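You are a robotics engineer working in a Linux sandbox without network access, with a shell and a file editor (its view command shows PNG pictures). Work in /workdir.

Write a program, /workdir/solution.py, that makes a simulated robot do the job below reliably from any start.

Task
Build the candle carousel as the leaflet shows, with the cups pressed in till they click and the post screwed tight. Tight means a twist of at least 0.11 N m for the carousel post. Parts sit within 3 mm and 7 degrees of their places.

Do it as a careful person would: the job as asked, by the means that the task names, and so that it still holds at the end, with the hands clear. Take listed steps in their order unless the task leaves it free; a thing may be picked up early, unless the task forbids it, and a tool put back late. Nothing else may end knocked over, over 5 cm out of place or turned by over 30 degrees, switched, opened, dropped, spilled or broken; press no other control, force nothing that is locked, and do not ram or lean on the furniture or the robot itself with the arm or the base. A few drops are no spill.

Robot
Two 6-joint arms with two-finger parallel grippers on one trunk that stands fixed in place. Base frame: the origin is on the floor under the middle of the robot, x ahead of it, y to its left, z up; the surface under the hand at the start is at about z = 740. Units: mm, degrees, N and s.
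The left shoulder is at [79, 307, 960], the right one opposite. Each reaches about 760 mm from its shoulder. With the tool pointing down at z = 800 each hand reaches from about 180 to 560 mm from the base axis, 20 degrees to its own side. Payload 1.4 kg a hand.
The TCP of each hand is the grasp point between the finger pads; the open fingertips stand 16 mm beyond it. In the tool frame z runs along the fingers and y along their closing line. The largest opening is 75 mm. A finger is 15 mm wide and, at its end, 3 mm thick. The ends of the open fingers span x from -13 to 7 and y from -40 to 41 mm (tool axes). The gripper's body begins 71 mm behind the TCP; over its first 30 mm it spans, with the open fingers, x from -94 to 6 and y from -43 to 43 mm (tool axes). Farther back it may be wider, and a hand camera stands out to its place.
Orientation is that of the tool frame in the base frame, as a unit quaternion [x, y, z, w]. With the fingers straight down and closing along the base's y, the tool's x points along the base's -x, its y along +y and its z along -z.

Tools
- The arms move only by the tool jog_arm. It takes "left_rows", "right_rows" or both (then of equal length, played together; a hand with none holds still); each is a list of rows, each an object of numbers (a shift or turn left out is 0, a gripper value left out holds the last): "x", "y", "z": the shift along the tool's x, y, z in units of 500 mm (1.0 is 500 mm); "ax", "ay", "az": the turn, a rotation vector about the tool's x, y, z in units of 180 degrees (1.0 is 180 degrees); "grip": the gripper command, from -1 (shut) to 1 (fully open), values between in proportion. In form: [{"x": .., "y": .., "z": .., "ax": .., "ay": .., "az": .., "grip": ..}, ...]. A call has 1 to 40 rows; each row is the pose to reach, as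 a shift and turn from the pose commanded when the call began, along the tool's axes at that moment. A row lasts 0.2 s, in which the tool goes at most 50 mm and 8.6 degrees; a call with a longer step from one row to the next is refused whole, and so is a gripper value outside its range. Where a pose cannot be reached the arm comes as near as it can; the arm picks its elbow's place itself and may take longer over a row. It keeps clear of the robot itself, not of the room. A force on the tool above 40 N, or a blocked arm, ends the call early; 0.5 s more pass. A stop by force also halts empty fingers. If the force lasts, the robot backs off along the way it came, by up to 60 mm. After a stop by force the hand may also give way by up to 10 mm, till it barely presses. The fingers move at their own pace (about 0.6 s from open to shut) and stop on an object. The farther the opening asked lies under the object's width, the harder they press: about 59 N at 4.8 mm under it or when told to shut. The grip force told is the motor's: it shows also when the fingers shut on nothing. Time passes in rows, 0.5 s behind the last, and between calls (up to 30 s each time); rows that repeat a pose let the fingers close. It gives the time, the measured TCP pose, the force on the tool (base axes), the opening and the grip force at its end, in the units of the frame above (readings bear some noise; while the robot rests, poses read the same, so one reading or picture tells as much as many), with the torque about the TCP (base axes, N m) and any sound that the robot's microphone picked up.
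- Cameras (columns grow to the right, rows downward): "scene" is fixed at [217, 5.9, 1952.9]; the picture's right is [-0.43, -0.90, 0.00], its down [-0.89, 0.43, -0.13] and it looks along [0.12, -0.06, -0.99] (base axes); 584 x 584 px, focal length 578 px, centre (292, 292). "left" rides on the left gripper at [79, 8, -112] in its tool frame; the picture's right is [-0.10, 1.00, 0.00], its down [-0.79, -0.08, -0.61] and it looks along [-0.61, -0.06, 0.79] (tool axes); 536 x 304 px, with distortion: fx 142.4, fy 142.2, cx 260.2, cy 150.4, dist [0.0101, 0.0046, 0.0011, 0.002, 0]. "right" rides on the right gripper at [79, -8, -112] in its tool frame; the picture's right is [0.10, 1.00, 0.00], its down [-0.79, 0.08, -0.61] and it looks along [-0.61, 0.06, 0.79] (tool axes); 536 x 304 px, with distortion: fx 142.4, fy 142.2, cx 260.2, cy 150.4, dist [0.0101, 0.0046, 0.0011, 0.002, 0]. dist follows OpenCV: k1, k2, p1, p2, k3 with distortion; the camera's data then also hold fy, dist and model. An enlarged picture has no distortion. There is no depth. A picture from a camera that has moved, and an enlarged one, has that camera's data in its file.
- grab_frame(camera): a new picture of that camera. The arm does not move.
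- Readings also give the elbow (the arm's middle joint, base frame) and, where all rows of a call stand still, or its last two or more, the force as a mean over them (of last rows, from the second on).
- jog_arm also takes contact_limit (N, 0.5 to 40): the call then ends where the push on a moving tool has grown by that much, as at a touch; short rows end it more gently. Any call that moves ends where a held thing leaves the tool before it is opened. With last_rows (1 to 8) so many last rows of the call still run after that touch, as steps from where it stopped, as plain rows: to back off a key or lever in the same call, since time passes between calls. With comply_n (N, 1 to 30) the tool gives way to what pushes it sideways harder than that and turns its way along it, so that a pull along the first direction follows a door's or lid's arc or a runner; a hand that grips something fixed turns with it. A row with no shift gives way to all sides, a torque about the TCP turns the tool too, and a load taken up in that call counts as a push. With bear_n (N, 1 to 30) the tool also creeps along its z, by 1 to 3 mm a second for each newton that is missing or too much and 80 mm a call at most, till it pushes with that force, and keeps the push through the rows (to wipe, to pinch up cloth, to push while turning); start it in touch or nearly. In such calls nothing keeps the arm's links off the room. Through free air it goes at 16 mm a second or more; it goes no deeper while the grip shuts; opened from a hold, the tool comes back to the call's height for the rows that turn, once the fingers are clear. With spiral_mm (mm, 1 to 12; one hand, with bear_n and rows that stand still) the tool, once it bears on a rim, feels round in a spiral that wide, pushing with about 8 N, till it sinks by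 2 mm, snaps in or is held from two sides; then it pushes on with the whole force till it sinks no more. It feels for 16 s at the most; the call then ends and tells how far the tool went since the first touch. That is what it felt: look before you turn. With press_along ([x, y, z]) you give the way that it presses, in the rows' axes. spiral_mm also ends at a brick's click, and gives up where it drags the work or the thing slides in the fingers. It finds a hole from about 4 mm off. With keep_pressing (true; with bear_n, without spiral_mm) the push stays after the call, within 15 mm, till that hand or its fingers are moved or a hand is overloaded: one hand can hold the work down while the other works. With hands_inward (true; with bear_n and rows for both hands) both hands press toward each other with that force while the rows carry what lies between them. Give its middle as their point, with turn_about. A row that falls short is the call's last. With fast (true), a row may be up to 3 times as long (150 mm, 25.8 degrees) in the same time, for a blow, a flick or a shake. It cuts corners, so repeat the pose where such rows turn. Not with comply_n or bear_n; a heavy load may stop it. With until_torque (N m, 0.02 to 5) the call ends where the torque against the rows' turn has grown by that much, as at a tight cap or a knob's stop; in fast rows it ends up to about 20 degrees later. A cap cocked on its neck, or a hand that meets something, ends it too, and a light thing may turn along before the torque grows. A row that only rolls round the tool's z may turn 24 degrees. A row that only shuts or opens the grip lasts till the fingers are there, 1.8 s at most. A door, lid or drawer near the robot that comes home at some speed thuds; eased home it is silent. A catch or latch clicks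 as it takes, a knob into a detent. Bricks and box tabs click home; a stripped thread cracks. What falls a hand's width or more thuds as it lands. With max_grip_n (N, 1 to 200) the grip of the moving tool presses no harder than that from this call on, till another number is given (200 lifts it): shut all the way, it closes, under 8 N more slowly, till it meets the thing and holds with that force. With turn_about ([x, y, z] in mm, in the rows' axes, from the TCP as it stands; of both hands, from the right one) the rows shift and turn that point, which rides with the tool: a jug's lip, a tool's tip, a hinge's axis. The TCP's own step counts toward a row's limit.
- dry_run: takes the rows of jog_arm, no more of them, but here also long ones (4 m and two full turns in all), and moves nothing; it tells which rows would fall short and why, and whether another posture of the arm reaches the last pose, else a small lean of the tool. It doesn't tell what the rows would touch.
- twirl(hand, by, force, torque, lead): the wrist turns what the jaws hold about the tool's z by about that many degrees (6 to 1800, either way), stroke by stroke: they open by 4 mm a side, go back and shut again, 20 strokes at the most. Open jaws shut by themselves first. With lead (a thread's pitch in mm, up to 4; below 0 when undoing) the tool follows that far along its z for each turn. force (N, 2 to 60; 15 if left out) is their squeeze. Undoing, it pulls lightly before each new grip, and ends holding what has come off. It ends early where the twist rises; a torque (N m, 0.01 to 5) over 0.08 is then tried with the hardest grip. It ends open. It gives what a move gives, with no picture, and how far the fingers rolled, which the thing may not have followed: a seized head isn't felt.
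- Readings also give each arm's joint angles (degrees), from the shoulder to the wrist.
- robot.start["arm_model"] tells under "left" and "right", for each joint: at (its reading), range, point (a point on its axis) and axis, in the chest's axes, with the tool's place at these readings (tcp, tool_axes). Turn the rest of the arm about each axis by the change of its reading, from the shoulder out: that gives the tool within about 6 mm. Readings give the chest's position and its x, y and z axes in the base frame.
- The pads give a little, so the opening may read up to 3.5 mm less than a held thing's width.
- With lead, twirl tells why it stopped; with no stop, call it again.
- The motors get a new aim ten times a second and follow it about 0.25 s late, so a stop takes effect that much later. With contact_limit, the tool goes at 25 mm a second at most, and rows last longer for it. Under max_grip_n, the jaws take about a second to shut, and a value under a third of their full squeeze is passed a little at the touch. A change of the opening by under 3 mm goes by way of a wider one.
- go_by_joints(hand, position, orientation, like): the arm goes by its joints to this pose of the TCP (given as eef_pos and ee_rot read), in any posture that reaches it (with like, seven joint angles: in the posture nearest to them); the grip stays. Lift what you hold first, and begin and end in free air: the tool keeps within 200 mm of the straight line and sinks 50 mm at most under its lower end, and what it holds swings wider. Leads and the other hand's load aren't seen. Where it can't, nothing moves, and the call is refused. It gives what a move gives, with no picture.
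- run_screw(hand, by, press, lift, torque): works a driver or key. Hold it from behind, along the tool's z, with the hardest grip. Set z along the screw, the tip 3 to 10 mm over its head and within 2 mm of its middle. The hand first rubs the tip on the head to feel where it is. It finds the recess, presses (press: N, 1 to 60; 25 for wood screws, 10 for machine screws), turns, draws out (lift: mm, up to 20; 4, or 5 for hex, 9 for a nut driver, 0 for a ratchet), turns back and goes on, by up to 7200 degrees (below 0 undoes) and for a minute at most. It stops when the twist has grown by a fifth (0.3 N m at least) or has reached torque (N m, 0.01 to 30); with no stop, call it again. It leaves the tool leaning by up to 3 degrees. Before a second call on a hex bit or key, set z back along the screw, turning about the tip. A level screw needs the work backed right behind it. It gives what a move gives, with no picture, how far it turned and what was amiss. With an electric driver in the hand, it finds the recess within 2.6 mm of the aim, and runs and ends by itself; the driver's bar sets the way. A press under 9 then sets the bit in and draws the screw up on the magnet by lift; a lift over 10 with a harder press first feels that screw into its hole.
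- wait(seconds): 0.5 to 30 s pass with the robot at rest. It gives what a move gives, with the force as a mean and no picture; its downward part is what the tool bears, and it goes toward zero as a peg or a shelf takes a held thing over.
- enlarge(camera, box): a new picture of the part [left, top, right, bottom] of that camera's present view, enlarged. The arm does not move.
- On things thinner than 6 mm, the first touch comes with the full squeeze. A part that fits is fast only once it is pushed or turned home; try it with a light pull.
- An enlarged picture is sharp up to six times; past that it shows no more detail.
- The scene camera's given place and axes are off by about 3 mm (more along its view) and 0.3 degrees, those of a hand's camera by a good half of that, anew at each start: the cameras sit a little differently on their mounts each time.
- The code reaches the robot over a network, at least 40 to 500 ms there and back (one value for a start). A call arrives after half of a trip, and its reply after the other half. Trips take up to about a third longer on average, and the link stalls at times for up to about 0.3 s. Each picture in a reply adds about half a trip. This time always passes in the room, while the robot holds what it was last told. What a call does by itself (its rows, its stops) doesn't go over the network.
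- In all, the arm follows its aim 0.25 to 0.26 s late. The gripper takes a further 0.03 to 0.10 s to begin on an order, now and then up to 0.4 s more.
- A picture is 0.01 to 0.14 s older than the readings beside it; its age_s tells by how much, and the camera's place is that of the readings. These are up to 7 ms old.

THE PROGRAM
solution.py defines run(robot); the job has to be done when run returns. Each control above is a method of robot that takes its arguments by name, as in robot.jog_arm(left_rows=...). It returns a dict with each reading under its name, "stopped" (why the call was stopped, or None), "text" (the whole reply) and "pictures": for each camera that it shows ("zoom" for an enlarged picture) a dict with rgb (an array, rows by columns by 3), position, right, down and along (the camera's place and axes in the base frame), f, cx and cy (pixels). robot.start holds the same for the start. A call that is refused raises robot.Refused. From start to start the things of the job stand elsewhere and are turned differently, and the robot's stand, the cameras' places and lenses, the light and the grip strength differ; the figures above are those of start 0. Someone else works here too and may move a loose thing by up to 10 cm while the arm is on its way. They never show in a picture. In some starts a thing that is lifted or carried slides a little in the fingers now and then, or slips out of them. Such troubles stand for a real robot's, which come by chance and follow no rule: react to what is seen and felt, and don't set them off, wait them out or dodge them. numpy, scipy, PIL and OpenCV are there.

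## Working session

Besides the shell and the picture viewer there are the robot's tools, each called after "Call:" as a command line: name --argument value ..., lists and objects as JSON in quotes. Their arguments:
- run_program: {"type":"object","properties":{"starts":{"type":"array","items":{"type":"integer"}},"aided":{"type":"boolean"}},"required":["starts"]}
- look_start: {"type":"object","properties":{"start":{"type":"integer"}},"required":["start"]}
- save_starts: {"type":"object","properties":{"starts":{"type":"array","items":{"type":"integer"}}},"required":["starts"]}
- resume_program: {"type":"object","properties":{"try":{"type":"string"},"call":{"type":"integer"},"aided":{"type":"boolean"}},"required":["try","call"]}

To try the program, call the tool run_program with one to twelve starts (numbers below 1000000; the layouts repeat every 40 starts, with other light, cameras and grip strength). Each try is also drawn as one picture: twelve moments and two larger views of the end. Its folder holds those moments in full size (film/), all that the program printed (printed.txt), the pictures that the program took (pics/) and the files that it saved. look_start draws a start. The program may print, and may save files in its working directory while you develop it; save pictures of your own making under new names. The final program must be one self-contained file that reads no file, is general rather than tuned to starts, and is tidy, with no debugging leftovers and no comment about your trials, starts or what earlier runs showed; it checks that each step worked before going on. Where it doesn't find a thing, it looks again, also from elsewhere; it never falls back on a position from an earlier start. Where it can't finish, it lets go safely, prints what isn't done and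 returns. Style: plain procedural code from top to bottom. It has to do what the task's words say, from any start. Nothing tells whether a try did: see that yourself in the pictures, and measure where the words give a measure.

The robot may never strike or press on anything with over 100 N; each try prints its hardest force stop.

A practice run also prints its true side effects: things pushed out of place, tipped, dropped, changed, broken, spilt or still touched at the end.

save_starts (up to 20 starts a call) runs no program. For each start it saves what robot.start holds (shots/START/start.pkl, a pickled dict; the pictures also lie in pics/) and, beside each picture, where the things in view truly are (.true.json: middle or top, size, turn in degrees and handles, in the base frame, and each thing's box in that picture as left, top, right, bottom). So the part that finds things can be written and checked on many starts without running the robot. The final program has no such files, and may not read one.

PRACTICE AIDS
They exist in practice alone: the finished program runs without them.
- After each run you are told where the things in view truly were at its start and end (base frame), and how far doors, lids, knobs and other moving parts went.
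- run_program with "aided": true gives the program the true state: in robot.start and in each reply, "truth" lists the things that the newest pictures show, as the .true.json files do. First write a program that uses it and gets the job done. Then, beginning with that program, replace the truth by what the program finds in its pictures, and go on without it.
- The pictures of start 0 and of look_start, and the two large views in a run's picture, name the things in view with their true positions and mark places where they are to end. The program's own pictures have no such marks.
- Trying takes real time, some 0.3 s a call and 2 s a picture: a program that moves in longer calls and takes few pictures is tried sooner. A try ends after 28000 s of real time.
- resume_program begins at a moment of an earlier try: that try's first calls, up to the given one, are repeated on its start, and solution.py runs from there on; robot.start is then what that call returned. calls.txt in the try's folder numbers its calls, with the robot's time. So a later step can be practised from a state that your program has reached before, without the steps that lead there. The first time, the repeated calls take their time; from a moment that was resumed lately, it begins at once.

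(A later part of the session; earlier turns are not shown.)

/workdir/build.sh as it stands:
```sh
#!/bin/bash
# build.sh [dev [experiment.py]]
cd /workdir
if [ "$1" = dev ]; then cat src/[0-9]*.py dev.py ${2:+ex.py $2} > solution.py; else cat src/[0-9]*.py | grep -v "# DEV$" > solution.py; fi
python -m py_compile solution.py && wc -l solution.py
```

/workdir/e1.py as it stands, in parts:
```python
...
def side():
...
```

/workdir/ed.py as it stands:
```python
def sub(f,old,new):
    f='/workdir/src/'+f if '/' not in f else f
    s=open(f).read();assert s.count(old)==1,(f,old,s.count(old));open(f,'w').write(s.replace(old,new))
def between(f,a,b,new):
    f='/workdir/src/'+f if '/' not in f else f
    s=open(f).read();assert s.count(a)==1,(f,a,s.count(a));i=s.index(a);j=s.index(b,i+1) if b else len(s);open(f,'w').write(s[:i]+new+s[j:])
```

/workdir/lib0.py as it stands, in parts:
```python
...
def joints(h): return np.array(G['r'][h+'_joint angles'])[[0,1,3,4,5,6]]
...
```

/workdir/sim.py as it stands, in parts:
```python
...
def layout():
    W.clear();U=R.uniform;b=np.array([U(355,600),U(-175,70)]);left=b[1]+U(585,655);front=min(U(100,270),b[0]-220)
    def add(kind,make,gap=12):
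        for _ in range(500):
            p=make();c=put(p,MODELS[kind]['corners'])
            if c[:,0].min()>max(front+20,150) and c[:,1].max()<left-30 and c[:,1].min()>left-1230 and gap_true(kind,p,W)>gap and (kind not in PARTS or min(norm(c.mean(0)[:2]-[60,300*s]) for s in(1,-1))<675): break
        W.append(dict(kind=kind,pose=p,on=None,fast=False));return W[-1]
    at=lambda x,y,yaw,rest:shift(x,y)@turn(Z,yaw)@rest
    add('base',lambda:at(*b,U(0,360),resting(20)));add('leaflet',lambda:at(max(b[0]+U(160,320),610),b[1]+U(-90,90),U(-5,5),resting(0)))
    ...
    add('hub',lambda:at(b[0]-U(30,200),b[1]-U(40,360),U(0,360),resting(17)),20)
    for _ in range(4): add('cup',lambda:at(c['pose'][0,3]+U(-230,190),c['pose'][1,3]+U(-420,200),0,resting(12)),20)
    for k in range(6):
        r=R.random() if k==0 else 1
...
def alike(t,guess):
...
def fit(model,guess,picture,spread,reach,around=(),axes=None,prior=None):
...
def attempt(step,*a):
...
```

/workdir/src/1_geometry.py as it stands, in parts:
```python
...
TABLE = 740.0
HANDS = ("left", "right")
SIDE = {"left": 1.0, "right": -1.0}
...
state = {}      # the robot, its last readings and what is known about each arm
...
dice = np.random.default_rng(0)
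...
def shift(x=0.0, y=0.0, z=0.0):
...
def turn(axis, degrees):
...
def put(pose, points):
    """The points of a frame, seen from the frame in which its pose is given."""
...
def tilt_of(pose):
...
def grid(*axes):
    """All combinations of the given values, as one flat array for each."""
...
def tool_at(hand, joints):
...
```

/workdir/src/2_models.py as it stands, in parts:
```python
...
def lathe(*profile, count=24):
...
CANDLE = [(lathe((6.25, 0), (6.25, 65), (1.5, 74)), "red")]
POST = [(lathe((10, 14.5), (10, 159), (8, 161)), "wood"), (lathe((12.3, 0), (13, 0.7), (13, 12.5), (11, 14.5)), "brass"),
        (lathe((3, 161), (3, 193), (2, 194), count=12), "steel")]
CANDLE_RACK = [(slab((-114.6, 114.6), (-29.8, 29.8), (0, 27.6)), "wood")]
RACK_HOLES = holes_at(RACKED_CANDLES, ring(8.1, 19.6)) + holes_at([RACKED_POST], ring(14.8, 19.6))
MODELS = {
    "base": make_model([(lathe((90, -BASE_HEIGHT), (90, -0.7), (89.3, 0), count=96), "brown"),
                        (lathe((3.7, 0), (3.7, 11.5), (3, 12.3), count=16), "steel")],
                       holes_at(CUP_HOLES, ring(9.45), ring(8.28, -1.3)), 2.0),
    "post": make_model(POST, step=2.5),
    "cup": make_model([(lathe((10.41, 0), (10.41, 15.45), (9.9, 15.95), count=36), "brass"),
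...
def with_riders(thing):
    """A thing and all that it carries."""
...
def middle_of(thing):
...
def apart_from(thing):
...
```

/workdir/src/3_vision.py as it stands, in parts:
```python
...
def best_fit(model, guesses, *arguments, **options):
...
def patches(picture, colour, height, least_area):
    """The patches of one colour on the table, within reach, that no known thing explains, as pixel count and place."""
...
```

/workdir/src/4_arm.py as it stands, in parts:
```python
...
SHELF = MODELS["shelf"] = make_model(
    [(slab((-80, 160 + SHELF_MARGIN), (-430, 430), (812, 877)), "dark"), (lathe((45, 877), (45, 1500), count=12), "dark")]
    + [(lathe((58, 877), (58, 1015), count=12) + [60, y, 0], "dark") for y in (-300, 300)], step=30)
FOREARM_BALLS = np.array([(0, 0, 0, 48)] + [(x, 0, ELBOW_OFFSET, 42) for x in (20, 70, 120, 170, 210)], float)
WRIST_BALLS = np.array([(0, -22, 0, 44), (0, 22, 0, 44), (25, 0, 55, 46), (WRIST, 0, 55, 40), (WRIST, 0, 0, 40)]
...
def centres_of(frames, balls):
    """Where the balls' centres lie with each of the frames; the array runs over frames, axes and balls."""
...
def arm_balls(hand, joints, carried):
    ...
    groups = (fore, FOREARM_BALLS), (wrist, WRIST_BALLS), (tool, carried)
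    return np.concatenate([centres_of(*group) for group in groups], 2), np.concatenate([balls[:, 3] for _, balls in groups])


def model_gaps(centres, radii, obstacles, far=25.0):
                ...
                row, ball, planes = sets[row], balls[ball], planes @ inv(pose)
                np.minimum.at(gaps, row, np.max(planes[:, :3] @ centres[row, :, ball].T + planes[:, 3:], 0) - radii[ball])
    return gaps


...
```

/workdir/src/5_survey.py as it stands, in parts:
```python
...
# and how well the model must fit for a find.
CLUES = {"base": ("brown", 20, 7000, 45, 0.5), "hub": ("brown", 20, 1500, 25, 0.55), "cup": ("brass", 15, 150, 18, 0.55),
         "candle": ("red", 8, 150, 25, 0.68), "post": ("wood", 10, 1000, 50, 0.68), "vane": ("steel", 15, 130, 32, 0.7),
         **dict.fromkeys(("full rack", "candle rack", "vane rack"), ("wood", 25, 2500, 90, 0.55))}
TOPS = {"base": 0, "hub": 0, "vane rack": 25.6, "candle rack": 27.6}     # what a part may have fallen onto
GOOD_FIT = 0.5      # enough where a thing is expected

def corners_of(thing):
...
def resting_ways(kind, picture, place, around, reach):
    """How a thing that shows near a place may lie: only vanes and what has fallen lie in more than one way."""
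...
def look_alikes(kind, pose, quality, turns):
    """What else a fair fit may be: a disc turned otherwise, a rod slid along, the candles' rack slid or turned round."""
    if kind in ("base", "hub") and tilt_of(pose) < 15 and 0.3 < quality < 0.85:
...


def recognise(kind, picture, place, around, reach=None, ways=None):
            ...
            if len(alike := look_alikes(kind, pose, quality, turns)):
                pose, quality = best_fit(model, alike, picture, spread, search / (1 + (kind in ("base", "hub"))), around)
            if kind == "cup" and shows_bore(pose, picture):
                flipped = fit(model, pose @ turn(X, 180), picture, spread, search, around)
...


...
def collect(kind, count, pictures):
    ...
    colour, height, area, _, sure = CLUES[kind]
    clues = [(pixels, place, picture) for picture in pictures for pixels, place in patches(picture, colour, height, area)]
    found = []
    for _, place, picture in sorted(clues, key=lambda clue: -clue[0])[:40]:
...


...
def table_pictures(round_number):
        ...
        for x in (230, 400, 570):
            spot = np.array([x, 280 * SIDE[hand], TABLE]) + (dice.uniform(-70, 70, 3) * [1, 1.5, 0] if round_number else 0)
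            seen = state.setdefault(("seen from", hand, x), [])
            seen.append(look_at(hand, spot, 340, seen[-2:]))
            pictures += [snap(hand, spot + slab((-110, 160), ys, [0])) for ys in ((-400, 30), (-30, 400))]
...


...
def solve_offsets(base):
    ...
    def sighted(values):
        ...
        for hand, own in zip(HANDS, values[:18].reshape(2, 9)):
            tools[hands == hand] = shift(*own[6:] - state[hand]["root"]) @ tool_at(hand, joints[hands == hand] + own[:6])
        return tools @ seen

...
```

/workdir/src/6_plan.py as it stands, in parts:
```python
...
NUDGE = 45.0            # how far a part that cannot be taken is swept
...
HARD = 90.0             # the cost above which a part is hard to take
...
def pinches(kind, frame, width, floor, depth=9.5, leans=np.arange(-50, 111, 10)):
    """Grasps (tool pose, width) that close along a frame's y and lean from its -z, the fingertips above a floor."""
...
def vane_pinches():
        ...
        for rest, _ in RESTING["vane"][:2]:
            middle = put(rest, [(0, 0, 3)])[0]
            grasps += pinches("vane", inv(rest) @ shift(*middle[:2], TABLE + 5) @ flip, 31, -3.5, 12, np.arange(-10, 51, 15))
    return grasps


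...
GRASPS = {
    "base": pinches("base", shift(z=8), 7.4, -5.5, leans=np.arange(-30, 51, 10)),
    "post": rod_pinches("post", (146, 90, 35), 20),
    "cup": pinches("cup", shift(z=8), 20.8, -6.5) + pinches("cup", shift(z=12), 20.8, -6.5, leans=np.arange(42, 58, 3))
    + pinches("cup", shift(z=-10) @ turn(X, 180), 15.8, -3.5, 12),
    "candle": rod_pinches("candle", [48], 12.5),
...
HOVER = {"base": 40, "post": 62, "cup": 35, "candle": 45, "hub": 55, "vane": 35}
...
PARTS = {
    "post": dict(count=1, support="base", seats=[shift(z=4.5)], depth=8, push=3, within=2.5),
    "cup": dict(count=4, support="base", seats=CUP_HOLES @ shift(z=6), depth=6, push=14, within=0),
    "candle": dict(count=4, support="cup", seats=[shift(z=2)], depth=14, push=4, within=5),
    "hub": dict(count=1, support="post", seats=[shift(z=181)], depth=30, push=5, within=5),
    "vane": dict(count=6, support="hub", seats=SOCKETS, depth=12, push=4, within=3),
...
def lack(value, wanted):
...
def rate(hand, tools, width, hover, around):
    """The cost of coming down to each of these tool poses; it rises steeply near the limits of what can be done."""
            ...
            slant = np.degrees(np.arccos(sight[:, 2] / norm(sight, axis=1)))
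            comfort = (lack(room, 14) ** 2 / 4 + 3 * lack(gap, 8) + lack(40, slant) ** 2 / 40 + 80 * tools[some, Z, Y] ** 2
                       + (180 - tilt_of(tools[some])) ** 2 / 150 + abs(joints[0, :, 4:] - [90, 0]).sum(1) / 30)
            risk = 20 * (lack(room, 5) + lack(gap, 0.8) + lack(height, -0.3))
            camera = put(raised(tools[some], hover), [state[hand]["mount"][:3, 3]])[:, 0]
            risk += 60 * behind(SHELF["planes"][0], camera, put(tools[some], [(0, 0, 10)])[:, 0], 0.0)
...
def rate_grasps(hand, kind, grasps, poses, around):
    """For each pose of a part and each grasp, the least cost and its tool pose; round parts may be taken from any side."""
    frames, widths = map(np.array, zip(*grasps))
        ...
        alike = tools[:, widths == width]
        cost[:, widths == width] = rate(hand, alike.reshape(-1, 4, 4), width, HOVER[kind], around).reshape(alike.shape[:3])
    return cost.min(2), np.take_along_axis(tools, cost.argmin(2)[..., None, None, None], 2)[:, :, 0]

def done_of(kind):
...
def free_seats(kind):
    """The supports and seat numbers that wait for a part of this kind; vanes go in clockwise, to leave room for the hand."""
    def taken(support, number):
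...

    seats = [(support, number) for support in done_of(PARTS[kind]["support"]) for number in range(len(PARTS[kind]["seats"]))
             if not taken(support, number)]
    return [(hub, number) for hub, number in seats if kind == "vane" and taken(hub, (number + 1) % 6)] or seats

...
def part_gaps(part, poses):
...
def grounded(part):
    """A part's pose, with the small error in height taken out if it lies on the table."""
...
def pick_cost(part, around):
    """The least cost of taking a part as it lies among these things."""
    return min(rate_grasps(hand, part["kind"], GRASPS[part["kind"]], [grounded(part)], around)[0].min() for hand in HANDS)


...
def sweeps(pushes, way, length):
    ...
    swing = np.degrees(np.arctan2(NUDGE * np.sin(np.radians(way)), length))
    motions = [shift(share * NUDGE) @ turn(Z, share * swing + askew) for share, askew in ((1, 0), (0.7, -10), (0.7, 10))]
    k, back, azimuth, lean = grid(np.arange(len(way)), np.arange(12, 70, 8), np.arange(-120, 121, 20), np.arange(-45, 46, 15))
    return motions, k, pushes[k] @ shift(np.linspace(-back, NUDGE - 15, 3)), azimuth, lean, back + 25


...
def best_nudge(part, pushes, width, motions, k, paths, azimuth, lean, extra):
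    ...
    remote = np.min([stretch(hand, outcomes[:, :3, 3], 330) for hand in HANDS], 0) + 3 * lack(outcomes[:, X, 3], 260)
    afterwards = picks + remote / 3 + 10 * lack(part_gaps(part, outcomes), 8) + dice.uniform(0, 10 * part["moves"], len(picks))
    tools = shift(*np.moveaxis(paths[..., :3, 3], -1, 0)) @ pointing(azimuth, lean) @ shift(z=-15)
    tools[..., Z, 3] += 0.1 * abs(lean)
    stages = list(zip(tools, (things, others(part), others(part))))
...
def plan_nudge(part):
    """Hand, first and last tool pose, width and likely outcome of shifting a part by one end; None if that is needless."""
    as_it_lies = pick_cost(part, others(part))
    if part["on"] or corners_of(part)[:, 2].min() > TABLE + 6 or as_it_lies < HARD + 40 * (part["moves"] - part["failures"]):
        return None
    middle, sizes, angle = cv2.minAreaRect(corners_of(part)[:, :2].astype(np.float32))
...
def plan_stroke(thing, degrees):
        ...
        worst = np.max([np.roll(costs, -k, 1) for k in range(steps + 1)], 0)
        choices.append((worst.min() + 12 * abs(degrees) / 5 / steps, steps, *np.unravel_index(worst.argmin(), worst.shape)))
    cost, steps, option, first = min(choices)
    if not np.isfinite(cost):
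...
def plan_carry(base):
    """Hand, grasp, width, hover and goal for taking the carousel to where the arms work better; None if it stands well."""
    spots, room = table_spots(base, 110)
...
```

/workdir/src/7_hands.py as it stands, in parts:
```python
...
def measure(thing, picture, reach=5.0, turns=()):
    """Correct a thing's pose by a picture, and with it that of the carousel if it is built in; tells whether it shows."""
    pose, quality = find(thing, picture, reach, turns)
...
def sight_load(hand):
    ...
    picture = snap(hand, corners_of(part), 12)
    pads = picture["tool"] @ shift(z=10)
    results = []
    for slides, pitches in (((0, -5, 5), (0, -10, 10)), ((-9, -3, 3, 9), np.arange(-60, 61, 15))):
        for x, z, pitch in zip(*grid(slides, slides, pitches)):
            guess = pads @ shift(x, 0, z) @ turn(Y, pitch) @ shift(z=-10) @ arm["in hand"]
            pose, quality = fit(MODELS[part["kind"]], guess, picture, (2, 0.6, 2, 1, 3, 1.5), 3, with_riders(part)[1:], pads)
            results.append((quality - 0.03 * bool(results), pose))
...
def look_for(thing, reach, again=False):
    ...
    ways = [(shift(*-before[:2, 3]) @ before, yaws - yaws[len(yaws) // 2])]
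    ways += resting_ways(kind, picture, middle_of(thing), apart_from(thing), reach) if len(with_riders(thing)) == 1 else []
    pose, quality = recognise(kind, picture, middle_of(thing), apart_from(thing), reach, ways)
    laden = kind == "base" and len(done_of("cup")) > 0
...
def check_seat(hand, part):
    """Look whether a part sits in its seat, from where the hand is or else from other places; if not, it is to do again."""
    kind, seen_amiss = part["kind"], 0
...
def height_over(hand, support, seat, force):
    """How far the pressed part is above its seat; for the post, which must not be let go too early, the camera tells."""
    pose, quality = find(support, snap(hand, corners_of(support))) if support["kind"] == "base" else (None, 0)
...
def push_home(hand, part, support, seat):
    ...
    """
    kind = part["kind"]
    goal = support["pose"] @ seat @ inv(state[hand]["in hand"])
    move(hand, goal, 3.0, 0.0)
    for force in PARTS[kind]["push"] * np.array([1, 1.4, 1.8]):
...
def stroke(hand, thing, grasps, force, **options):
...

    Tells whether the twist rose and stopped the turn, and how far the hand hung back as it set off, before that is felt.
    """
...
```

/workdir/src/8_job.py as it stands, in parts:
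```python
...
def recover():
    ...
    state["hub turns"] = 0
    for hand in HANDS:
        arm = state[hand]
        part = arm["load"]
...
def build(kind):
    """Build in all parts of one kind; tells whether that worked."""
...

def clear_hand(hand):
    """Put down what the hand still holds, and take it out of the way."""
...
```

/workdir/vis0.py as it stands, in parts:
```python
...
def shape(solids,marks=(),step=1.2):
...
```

```bash
cd /workdir && cp -r src old/src_043 && python - <<'E'
exec(open('ed.py').read())
sub('2_models.py','''POST = [(lathe((10, 14.5), (10, 159), (8, 161)), "wood"), (lathe((12.3, 0), (13, 0.7), (13, 12.5), (11, 14.5)), "brass"),
''','''POST = [(lathe((10, 14.5), (10, 159), (8, 161)), "wood"),
        (lathe((12.3, 0), (13, 0.7), (13, 12.5), (11, 14.5)), "brass"),
''')
sub('4_arm.py','''(812, 877)), "dark"), (lathe((45, 877), (45, 1500), count=12), "dark")]
''','''(812, 877)), "dark"),
     (lathe((45, 877), (45, 1500), count=12), "dark")]
''')
sub('4_arm.py','''    return np.concatenate([centres_of(*group) for group in groups], 2), np.concatenate([balls[:, 3] for _, balls in groups])
''','''    centres = np.concatenate([centres_of(*group) for group in groups], 2)
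    return centres, np.concatenate([balls[:, 3] for _, balls in groups])
''')
sub('4_arm.py','''                np.minimum.at(gaps, row, np.max(planes[:, :3] @ centres[row, :, ball].T + planes[:, 3:], 0) - radii[ball])
''','''                distances = np.max(planes[:, :3] @ centres[row, :, ball].T + planes[:, 3:], 0)
                np.minimum.at(gaps, row, distances - radii[ball])
''')
between('5_survey.py','CLUES = {"base"','TOPS = {','''CLUES = {"base": ("brown", 20, 7000, 45, 0.5), "hub": ("brown", 20, 1500, 25, 0.55),
         "cup": ("brass", 15, 150, 18, 0.55), "candle": ("red", 8, 150, 25, 0.68),
         "post": ("wood", 10, 1000, 50, 0.68), "vane": ("steel", 15, 130, 32, 0.7),
         **dict.fromkeys(("full rack", "candle rack", "vane rack"), ("wood", 25, 2500, 90, 0.55))}
''')
sub('5_survey.py','a rod slid along, the candles\' rack slid or turned round."""','a rod slid along, the full rack slid or turned round."""')
sub('5_survey.py','''                pose, quality = best_fit(model, alike, picture, spread, search / (1 + (kind in ("base", "hub"))), around)
''','''                closer = search / 2 if kind in ("base", "hub") else search
                pose, quality = best_fit(model, alike, picture, spread, closer, around)
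''')
sub('5_survey.py','''    clues = [(pixels, place, picture) for picture in pictures for pixels, place in patches(picture, colour, height, area)]
''','''    clues = [(*patch, picture) for picture in pictures for patch in patches(picture, colour, height, area)]
''')
sub('5_survey.py','''            spot = np.array([x, 280 * SIDE[hand], TABLE]) + (dice.uniform(-70, 70, 3) * [1, 1.5, 0] if round_number else 0)
''','''            spot = np.array([x, 280 * SIDE[hand], TABLE])
            spot += dice.uniform(-70, 70, 3) * [1, 1.5, 0] if round_number else 0
''')
sub('5_survey.py','''            tools[hands == hand] = shift(*own[6:] - state[hand]["root"]) @ tool_at(hand, joints[hands == hand] + own[:6])
''','''            rows = hands == hand
            tools[rows] = shift(*own[6:] - state[hand]["root"]) @ tool_at(hand, joints[rows] + own[:6])
''')
sub('6_plan.py','''            middle = put(rest, [(0, 0, 3)])[0]
            grasps += pinches("vane", inv(rest) @ shift(*middle[:2], TABLE + 5) @ flip, 31, -3.5, 12, np.arange(-10, 51, 15))
''','''            frame = inv(rest) @ shift(*put(rest, [(0, 0, 3)])[0, :2], TABLE + 5) @ flip
            grasps += pinches("vane", frame, 31, -3.5, 12, np.arange(-10, 51, 15))
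''')
sub('6_plan.py','''            comfort = (lack(room, 14) ** 2 / 4 + 3 * lack(gap, 8) + lack(40, slant) ** 2 / 40 + 80 * tools[some, Z, Y] ** 2
                       + (180 - tilt_of(tools[some])) ** 2 / 150 + abs(joints[0, :, 4:] - [90, 0]).sum(1) / 30)
''','''            comfort = (lack(room, 14) ** 2 / 4 + 3 * lack(gap, 8) + lack(40, slant) ** 2 / 40
                       + 80 * tools[some, Z, Y] ** 2 + (180 - tilt_of(tools[some])) ** 2 / 150
                       + abs(joints[0, :, 4:] - [90, 0]).sum(1) / 30)
''')
sub('6_plan.py','round parts may be taken from any side."""','round parts are taken from any side."""')
sub('6_plan.py','''        cost[:, widths == width] = rate(hand, alike.reshape(-1, 4, 4), width, HOVER[kind], around).reshape(alike.shape[:3])
''','''        rated = rate(hand, alike.reshape(-1, 4, 4), width, HOVER[kind], around)
        cost[:, widths == width] = rated.reshape(alike.shape[:3])
''')
sub('6_plan.py','wait for a part of this kind; vanes go in clockwise, to leave room for the hand."""','wait for such a part; vanes go in clockwise, to leave room for the hand."""')
sub('6_plan.py','''    seats = [(support, number) for support in done_of(PARTS[kind]["support"]) for number in range(len(PARTS[kind]["seats"]))
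             if not taken(support, number)]
''','''    seats = [(support, number) for support in done_of(PARTS[kind]["support"])
             for number in range(len(PARTS[kind]["seats"])) if not taken(support, number)]
''')
sub('6_plan.py','''    return min(rate_grasps(hand, part["kind"], GRASPS[part["kind"]], [grounded(part)], around)[0].min() for hand in HANDS)
''','''    kind = part["kind"]
    return min(rate_grasps(hand, kind, GRASPS[kind], [grounded(part)], around)[0].min() for hand in HANDS)
''')
sub('6_plan.py','''    motions = [shift(share * NUDGE) @ turn(Z, share * swing + askew) for share, askew in ((1, 0), (0.7, -10), (0.7, 10))]
    k, back, azimuth, lean = grid(np.arange(len(way)), np.arange(12, 70, 8), np.arange(-120, 121, 20), np.arange(-45, 46, 15))
''','''    motions = [shift(share * NUDGE) @ turn(Z, share * swing + askew)
               for share, askew in ((1, 0), (0.7, -10), (0.7, 10))]
    k, back, azimuth, lean = grid(range(len(way)), range(12, 70, 8), range(-120, 121, 20), range(-45, 46, 15))
''')
sub('6_plan.py','''    afterwards = picks + remote / 3 + 10 * lack(part_gaps(part, outcomes), 8) + dice.uniform(0, 10 * part["moves"], len(picks))
''','''    afterwards = picks + remote / 3 + 10 * lack(part_gaps(part, outcomes), 8)
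    afterwards += dice.uniform(0, 10 * part["moves"], len(picks))
''')
sub('6_plan.py','shifting a part by one end; None if that is needless."""','shifting a part by one end; None if needless."""')
sub('6_plan.py','''    if part["on"] or corners_of(part)[:, 2].min() > TABLE + 6 or as_it_lies < HARD + 40 * (part["moves"] - part["failures"]):
''','''    lies_on_table = not part["on"] and corners_of(part)[:, 2].min() <= TABLE + 6
    if not lies_on_table or as_it_lies < HARD + 40 * (part["moves"] - part["failures"]):
''')
sub('6_plan.py','''        choices.append((worst.min() + 12 * abs(degrees) / 5 / steps, steps, *np.unravel_index(worst.argmin(), worst.shape)))
''','''        strokes = abs(degrees) / 5 / steps
        choices.append((worst.min() + 12 * strokes, steps, *np.unravel_index(worst.argmin(), worst.shape)))
''')
sub('6_plan.py','to where the arms work better; None if it stands well."""','to where the arms work better; None if needless."""')
sub('7_hands.py','''Correct a thing's pose by a picture, and with it that of the carousel if it is built in; tells whether it shows.''','''Correct a thing's pose by a picture, and the carousel's too if it is built in; tells whether it shows.''')
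sub('7_hands.py','''    pads = picture["tool"] @ shift(z=10)
    results = []
''','''    pads, model, riders = picture["tool"] @ shift(z=10), MODELS[part["kind"]], with_riders(part)[1:]
    results = []
''')
sub('7_hands.py','fit(MODELS[part["kind"]], guess, picture, (2, 0.6, 2, 1, 3, 1.5), 3, with_riders(part)[1:], pads)','fit(model, guess, picture, (2, 0.6, 2, 1, 3, 1.5), 3, riders, pads)')
sub('7_hands.py','''    ways += resting_ways(kind, picture, middle_of(thing), apart_from(thing), reach) if len(with_riders(thing)) == 1 else []
''','''    if len(with_riders(thing)) == 1:
        ways += resting_ways(kind, picture, middle_of(thing), apart_from(thing), reach)
''')
sub('7_hands.py','from where the hand is or else from other places; if not, it is to do again."""','from where the hand is or else from elsewhere; if not, it is to do again."""')
sub('7_hands.py','which must not be let go too early, the camera tells."""','which must not be let go early, the camera tells."""')
sub('7_hands.py','and how far the hand hung back as it set off, before that is felt.','and how far the hand hung back as it set off.')
E
awk 'length>120 && !/# DEV$/{print FILENAME":"FNR": "$0}' src/*.py; timeout 500 python sim.py 6-8 0.02 0.01; ./build.sh dev
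```

```text
src/7_hands.py:208:     """Look whether a part sits in its seat, from where the hand is or else from elsewhere; if not, it is to do again."""
6 FAIL c769 p21 t2 63s drop-candle T:a_candle_does_not_sit_well moved-base*2 hit-hub-9 T:hub_is_not_where_it_was_seen*2 T:work_is_out_of_right_arm's_reach drop-vane nudge-vane hit-hub-15*2 || Not built in: 1 x hub, 6 x vane (the hub is not where it was seen).
7 ok c871 p24 t6 113s moved-vane*2 drop-vane T:left_arm_was_stopped:_held_thing_l
2420 solution.py
```

```bash
cd /workdir && sed -i 's/from where the hand is or else from elsewhere; if not, it is to do again/from where the hand is or from elsewhere; if not, it is to do again/' src/7_hands.py && grep -n "" /tmp/sim/6.txt | tail -60 | cut -c1-220
```

```text
64:[405] sits candle q 0.20 [ 0. -0.  0.] tilt 0.0
65:[408] sits candle q 0.20 [0. 0. 0.] tilt 0.0
66:[412] TROUBLE a candle does not sit well 
67:[415] plan candle left 26 pick 4 onward 76 finish inf best pick 4 best finish 1 turn 0 tilts 1 90
68:[425] seat costs [inf inf inf]
69:[425] table cost 51.0 [340.  257.  746.5] -0.0 90.0
70:[435] plan candle right 19 pick 26 onward 27 finish 27 best pick 4 best finish 1 turn 0.0 tilts 31 60
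71:[445] seat costs [68. inf 28.]
72:[455] height by readings 0.9
73:[455] pushed candle 4.0 gap -0.2 height 0.9 clicks False [0.8, -1.0, 0.0]
74:[460] sits candle q 0.90 [ 0.29 -0.59 -0.15] tilt 0.4
75:[463] plan candle left 4 pick 5 onward 2 finish 2 best pick 5 best finish 1 turn 0.0 tilts 10 10
76:[473] seat costs [7. 3.]
77:[489] height by readings 1.1
78:[489] pushed candle 4.0 gap 0.2 height 1.1 clicks False [0.2, 0.2, -0.1]
79:[494] sits candle q 0.90 [ 0.24 -0.4   0.35] tilt 0.2
80:[496] plan candle left 22 pick 30 onward 47 finish inf best pick 30 best finish 2 turn 0 tilts 30 30
81:[506] seat costs [89.]
82:[506] table cost 18.0 [ 360. -160.  740.] -90.0 0.0
83:[516] plan candle right 4 pick 2 onward 2 finish 2 best pick 1 best finish 2 turn 0.0 tilts 9 10
84:[526] seat costs [2.]
85:[536] height by readings 1.0
86:[536] pushed candle 4.0 gap 0.5 height 1.0 clicks False [0.8, -1.0, 0.0]
87:[541] sits candle q 0.90 [ 0.06 -0.27 -0.29] tilt 0.3
88:[541] route 120 4
89:[544] plan hub right 20 pick 7 onward 7 finish 7 best pick 0 best finish 7 turn 0.0 tilts 20 20
90:[554] seat costs [8.]
91:[575] height by readings 1.2
92:[575] pushed hub 5.0 gap 0.3 height 1.2 clicks False [0.8, -1.0, 0.0]
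93:[581] plan vane right 45 pick 3 onward 76 finish inf best pick 1 best finish 20 turn 0 tilts 5 77
94:[591] seat costs [inf inf inf inf inf inf]
95:[591] table cost 51.0 [ 311.85 -175.71  746.2 ] 20.0 77.0
96:[600] plan vane left 58 pick 9 onward 41 finish 41 best pick 1 best finish 20 turn 0.0 tilts 22 55
97:[602] SIM moved base
98:[611] seat costs [inf 38. inf inf inf 38.]
99:[612] SIM hit hub -9.448124208789523 pace 25.0
100:[615] TROUBLE the hub is not where it was seen 
101:[626] seat costs [inf 41. inf inf inf 87.]
102:[637] height by readings 0.6
103:[637] pushed vane 4.0 gap -0.3 height 0.6 clicks False [0.2, 0.2, -0.1]
104:[642] sits vane q 0.90 [0.91 0.24 0.65] tilt 5.4
105:[645] plan vane right 12 pick 1 onward 89 finish 178 best pick 1 best finish 20 turn 0 tilts 5 75
106:[655] seat costs [inf]
107:[655] table cost 64.0 [378.92  55.61 746.2 ] 40.0 77.0
108:[665] plan vane left 58 pick 10 onward 51 finish 51 best pick 1 best finish 20 turn 60.0 tilts 22 55
109:[680] plan vane left 58 pick 9 onward 41 finish 41 best pick 1 best finish 21 turn 0.0 tilts 22 55
110:[691] seat costs [42.]
111:[703] height by readings 1.1
112:[703] pushed vane 4.0 gap 0.1 height 1.1 clicks False [0.2, 0.2, -0.1]
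113:[708] sits vane q 0.90 [0.66 0.14 0.65] tilt 5.1
114:[712] plan vane right 0 pick 6 onward 26 finish 26 best pick 4 best finish 21 turn 0.0 tilts 16 15
115:[714] SIM moved base
116:[721] TROUBLE the work is out of the right arm's reach 
117:[723] SIM dropped vane 14.305497517655795
118:[733] nudge vane [ 498.79 -378.45  749.08] right width -12 total 67 cost 12 pick then 3 [ 479.16 -398.46] [ 454.25 -355.11] 15
119:[733] nudge vane [ 498.79 -378.45  749.08] right width 32 total 7 cost 4 pick then 1 [ 472.84 -379.79] [ 392.84 -379.63] 0
120:[744] plan vane right 58 pick 18 onward 55 finish 55 best pick 1 best finish 21 turn 165.0 tilts 22 55
121:[748] TROUBLE the hub is not where it was seen 
122:[754] SIM hit hub -15.139728521281517 pace 35.0
123:[756] SIM hit hub -14.565396401585167 pace 35.0
```

```bash
cd /workdir && python - <<'E'
exec(open('ed.py').read())
sub('8_job.py','''def clear_hand(hand):''','''def assemble():
    """Go through the leaflet's steps, and once more whenever something already built in has come loose."""
    for _ in range(4):
        stuck_at = next((kind for kind in PARTS if not build(kind)), None)
        if stuck_at and free_seats(stuck_at):
            return
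        if not stuck_at and attempt(review) and all(len(done_of(kind)) == PARTS[kind]["count"] for kind in PARTS):
            return


def clear_hand(hand):''')
between('8_job.py','''        for _ in range(4):
            if not all(build''','''    for hand in HANDS:
        if not attempt(clear_hand''','''        assemble()
''')
E
tail -32 src/8_job.py; timeout 500 python sim.py 6,8 0.02 0.01; ./build.sh dev
```

```text
        check_seat(min(HANDS, key=lambda hand: norm(tool_of(hand)[:3, 3] - middle_of(hub))), part)


def assemble():
    """Go through the leaflet's steps, and once more whenever something already built in has come loose."""
    for _ in range(4):
        stuck_at = next((kind for kind in PARTS if not build(kind)), None)
        if stuck_at and free_seats(stuck_at):
            return
        if not stuck_at and attempt(review) and all(len(done_of(kind)) == PARTS[kind]["count"] for kind in PARTS):
            return


def clear_hand(hand):
    """Put down what the hand still holds, and take it out of the way."""
    part = state[hand]["load"]
    if part:
        set_down(hand, state["carousel goal"] if part["kind"] == "base" else plan_set_aside(hand))
    park(hand)


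def run(robot):
    set_up(robot)
    if any(attempt(survey) for _ in range(3)):
        assemble()
    for hand in HANDS:
        if not attempt(clear_hand, hand):
            attempt(recover)
            attempt(clear_hand, hand)
    missing = [f"{part['count'] - len(done_of(kind))} x {kind}" for kind, part in PARTS.items()
               if len(done_of(kind)) < part["count"]]
    print(f"Not built in: {', '.join(missing)} ({state['last trouble']})." if missing else "The carousel is built.")
6 ok c1251 p32 t6 137s drop-candle T:a_candle_does_not_sit_well moved-base*2 hit-hub-9 T:hub_is_not_where_it_was_seen*2 T:work_is_out_of_right_arm's_reach drop-vane nudge-vane hit-hub-15*2 T:base_is_not_where_it_was_seen moved-vane T:vane_is_not_where_it_was_seen
8 ok c910 p23 t8 138s drop-vane*2 T:left_arm_was_stopped:_held_thing_l T:right_arm_was_stopped:_held_thing_ moved-vane nudge-vane
2426 solution.py
```

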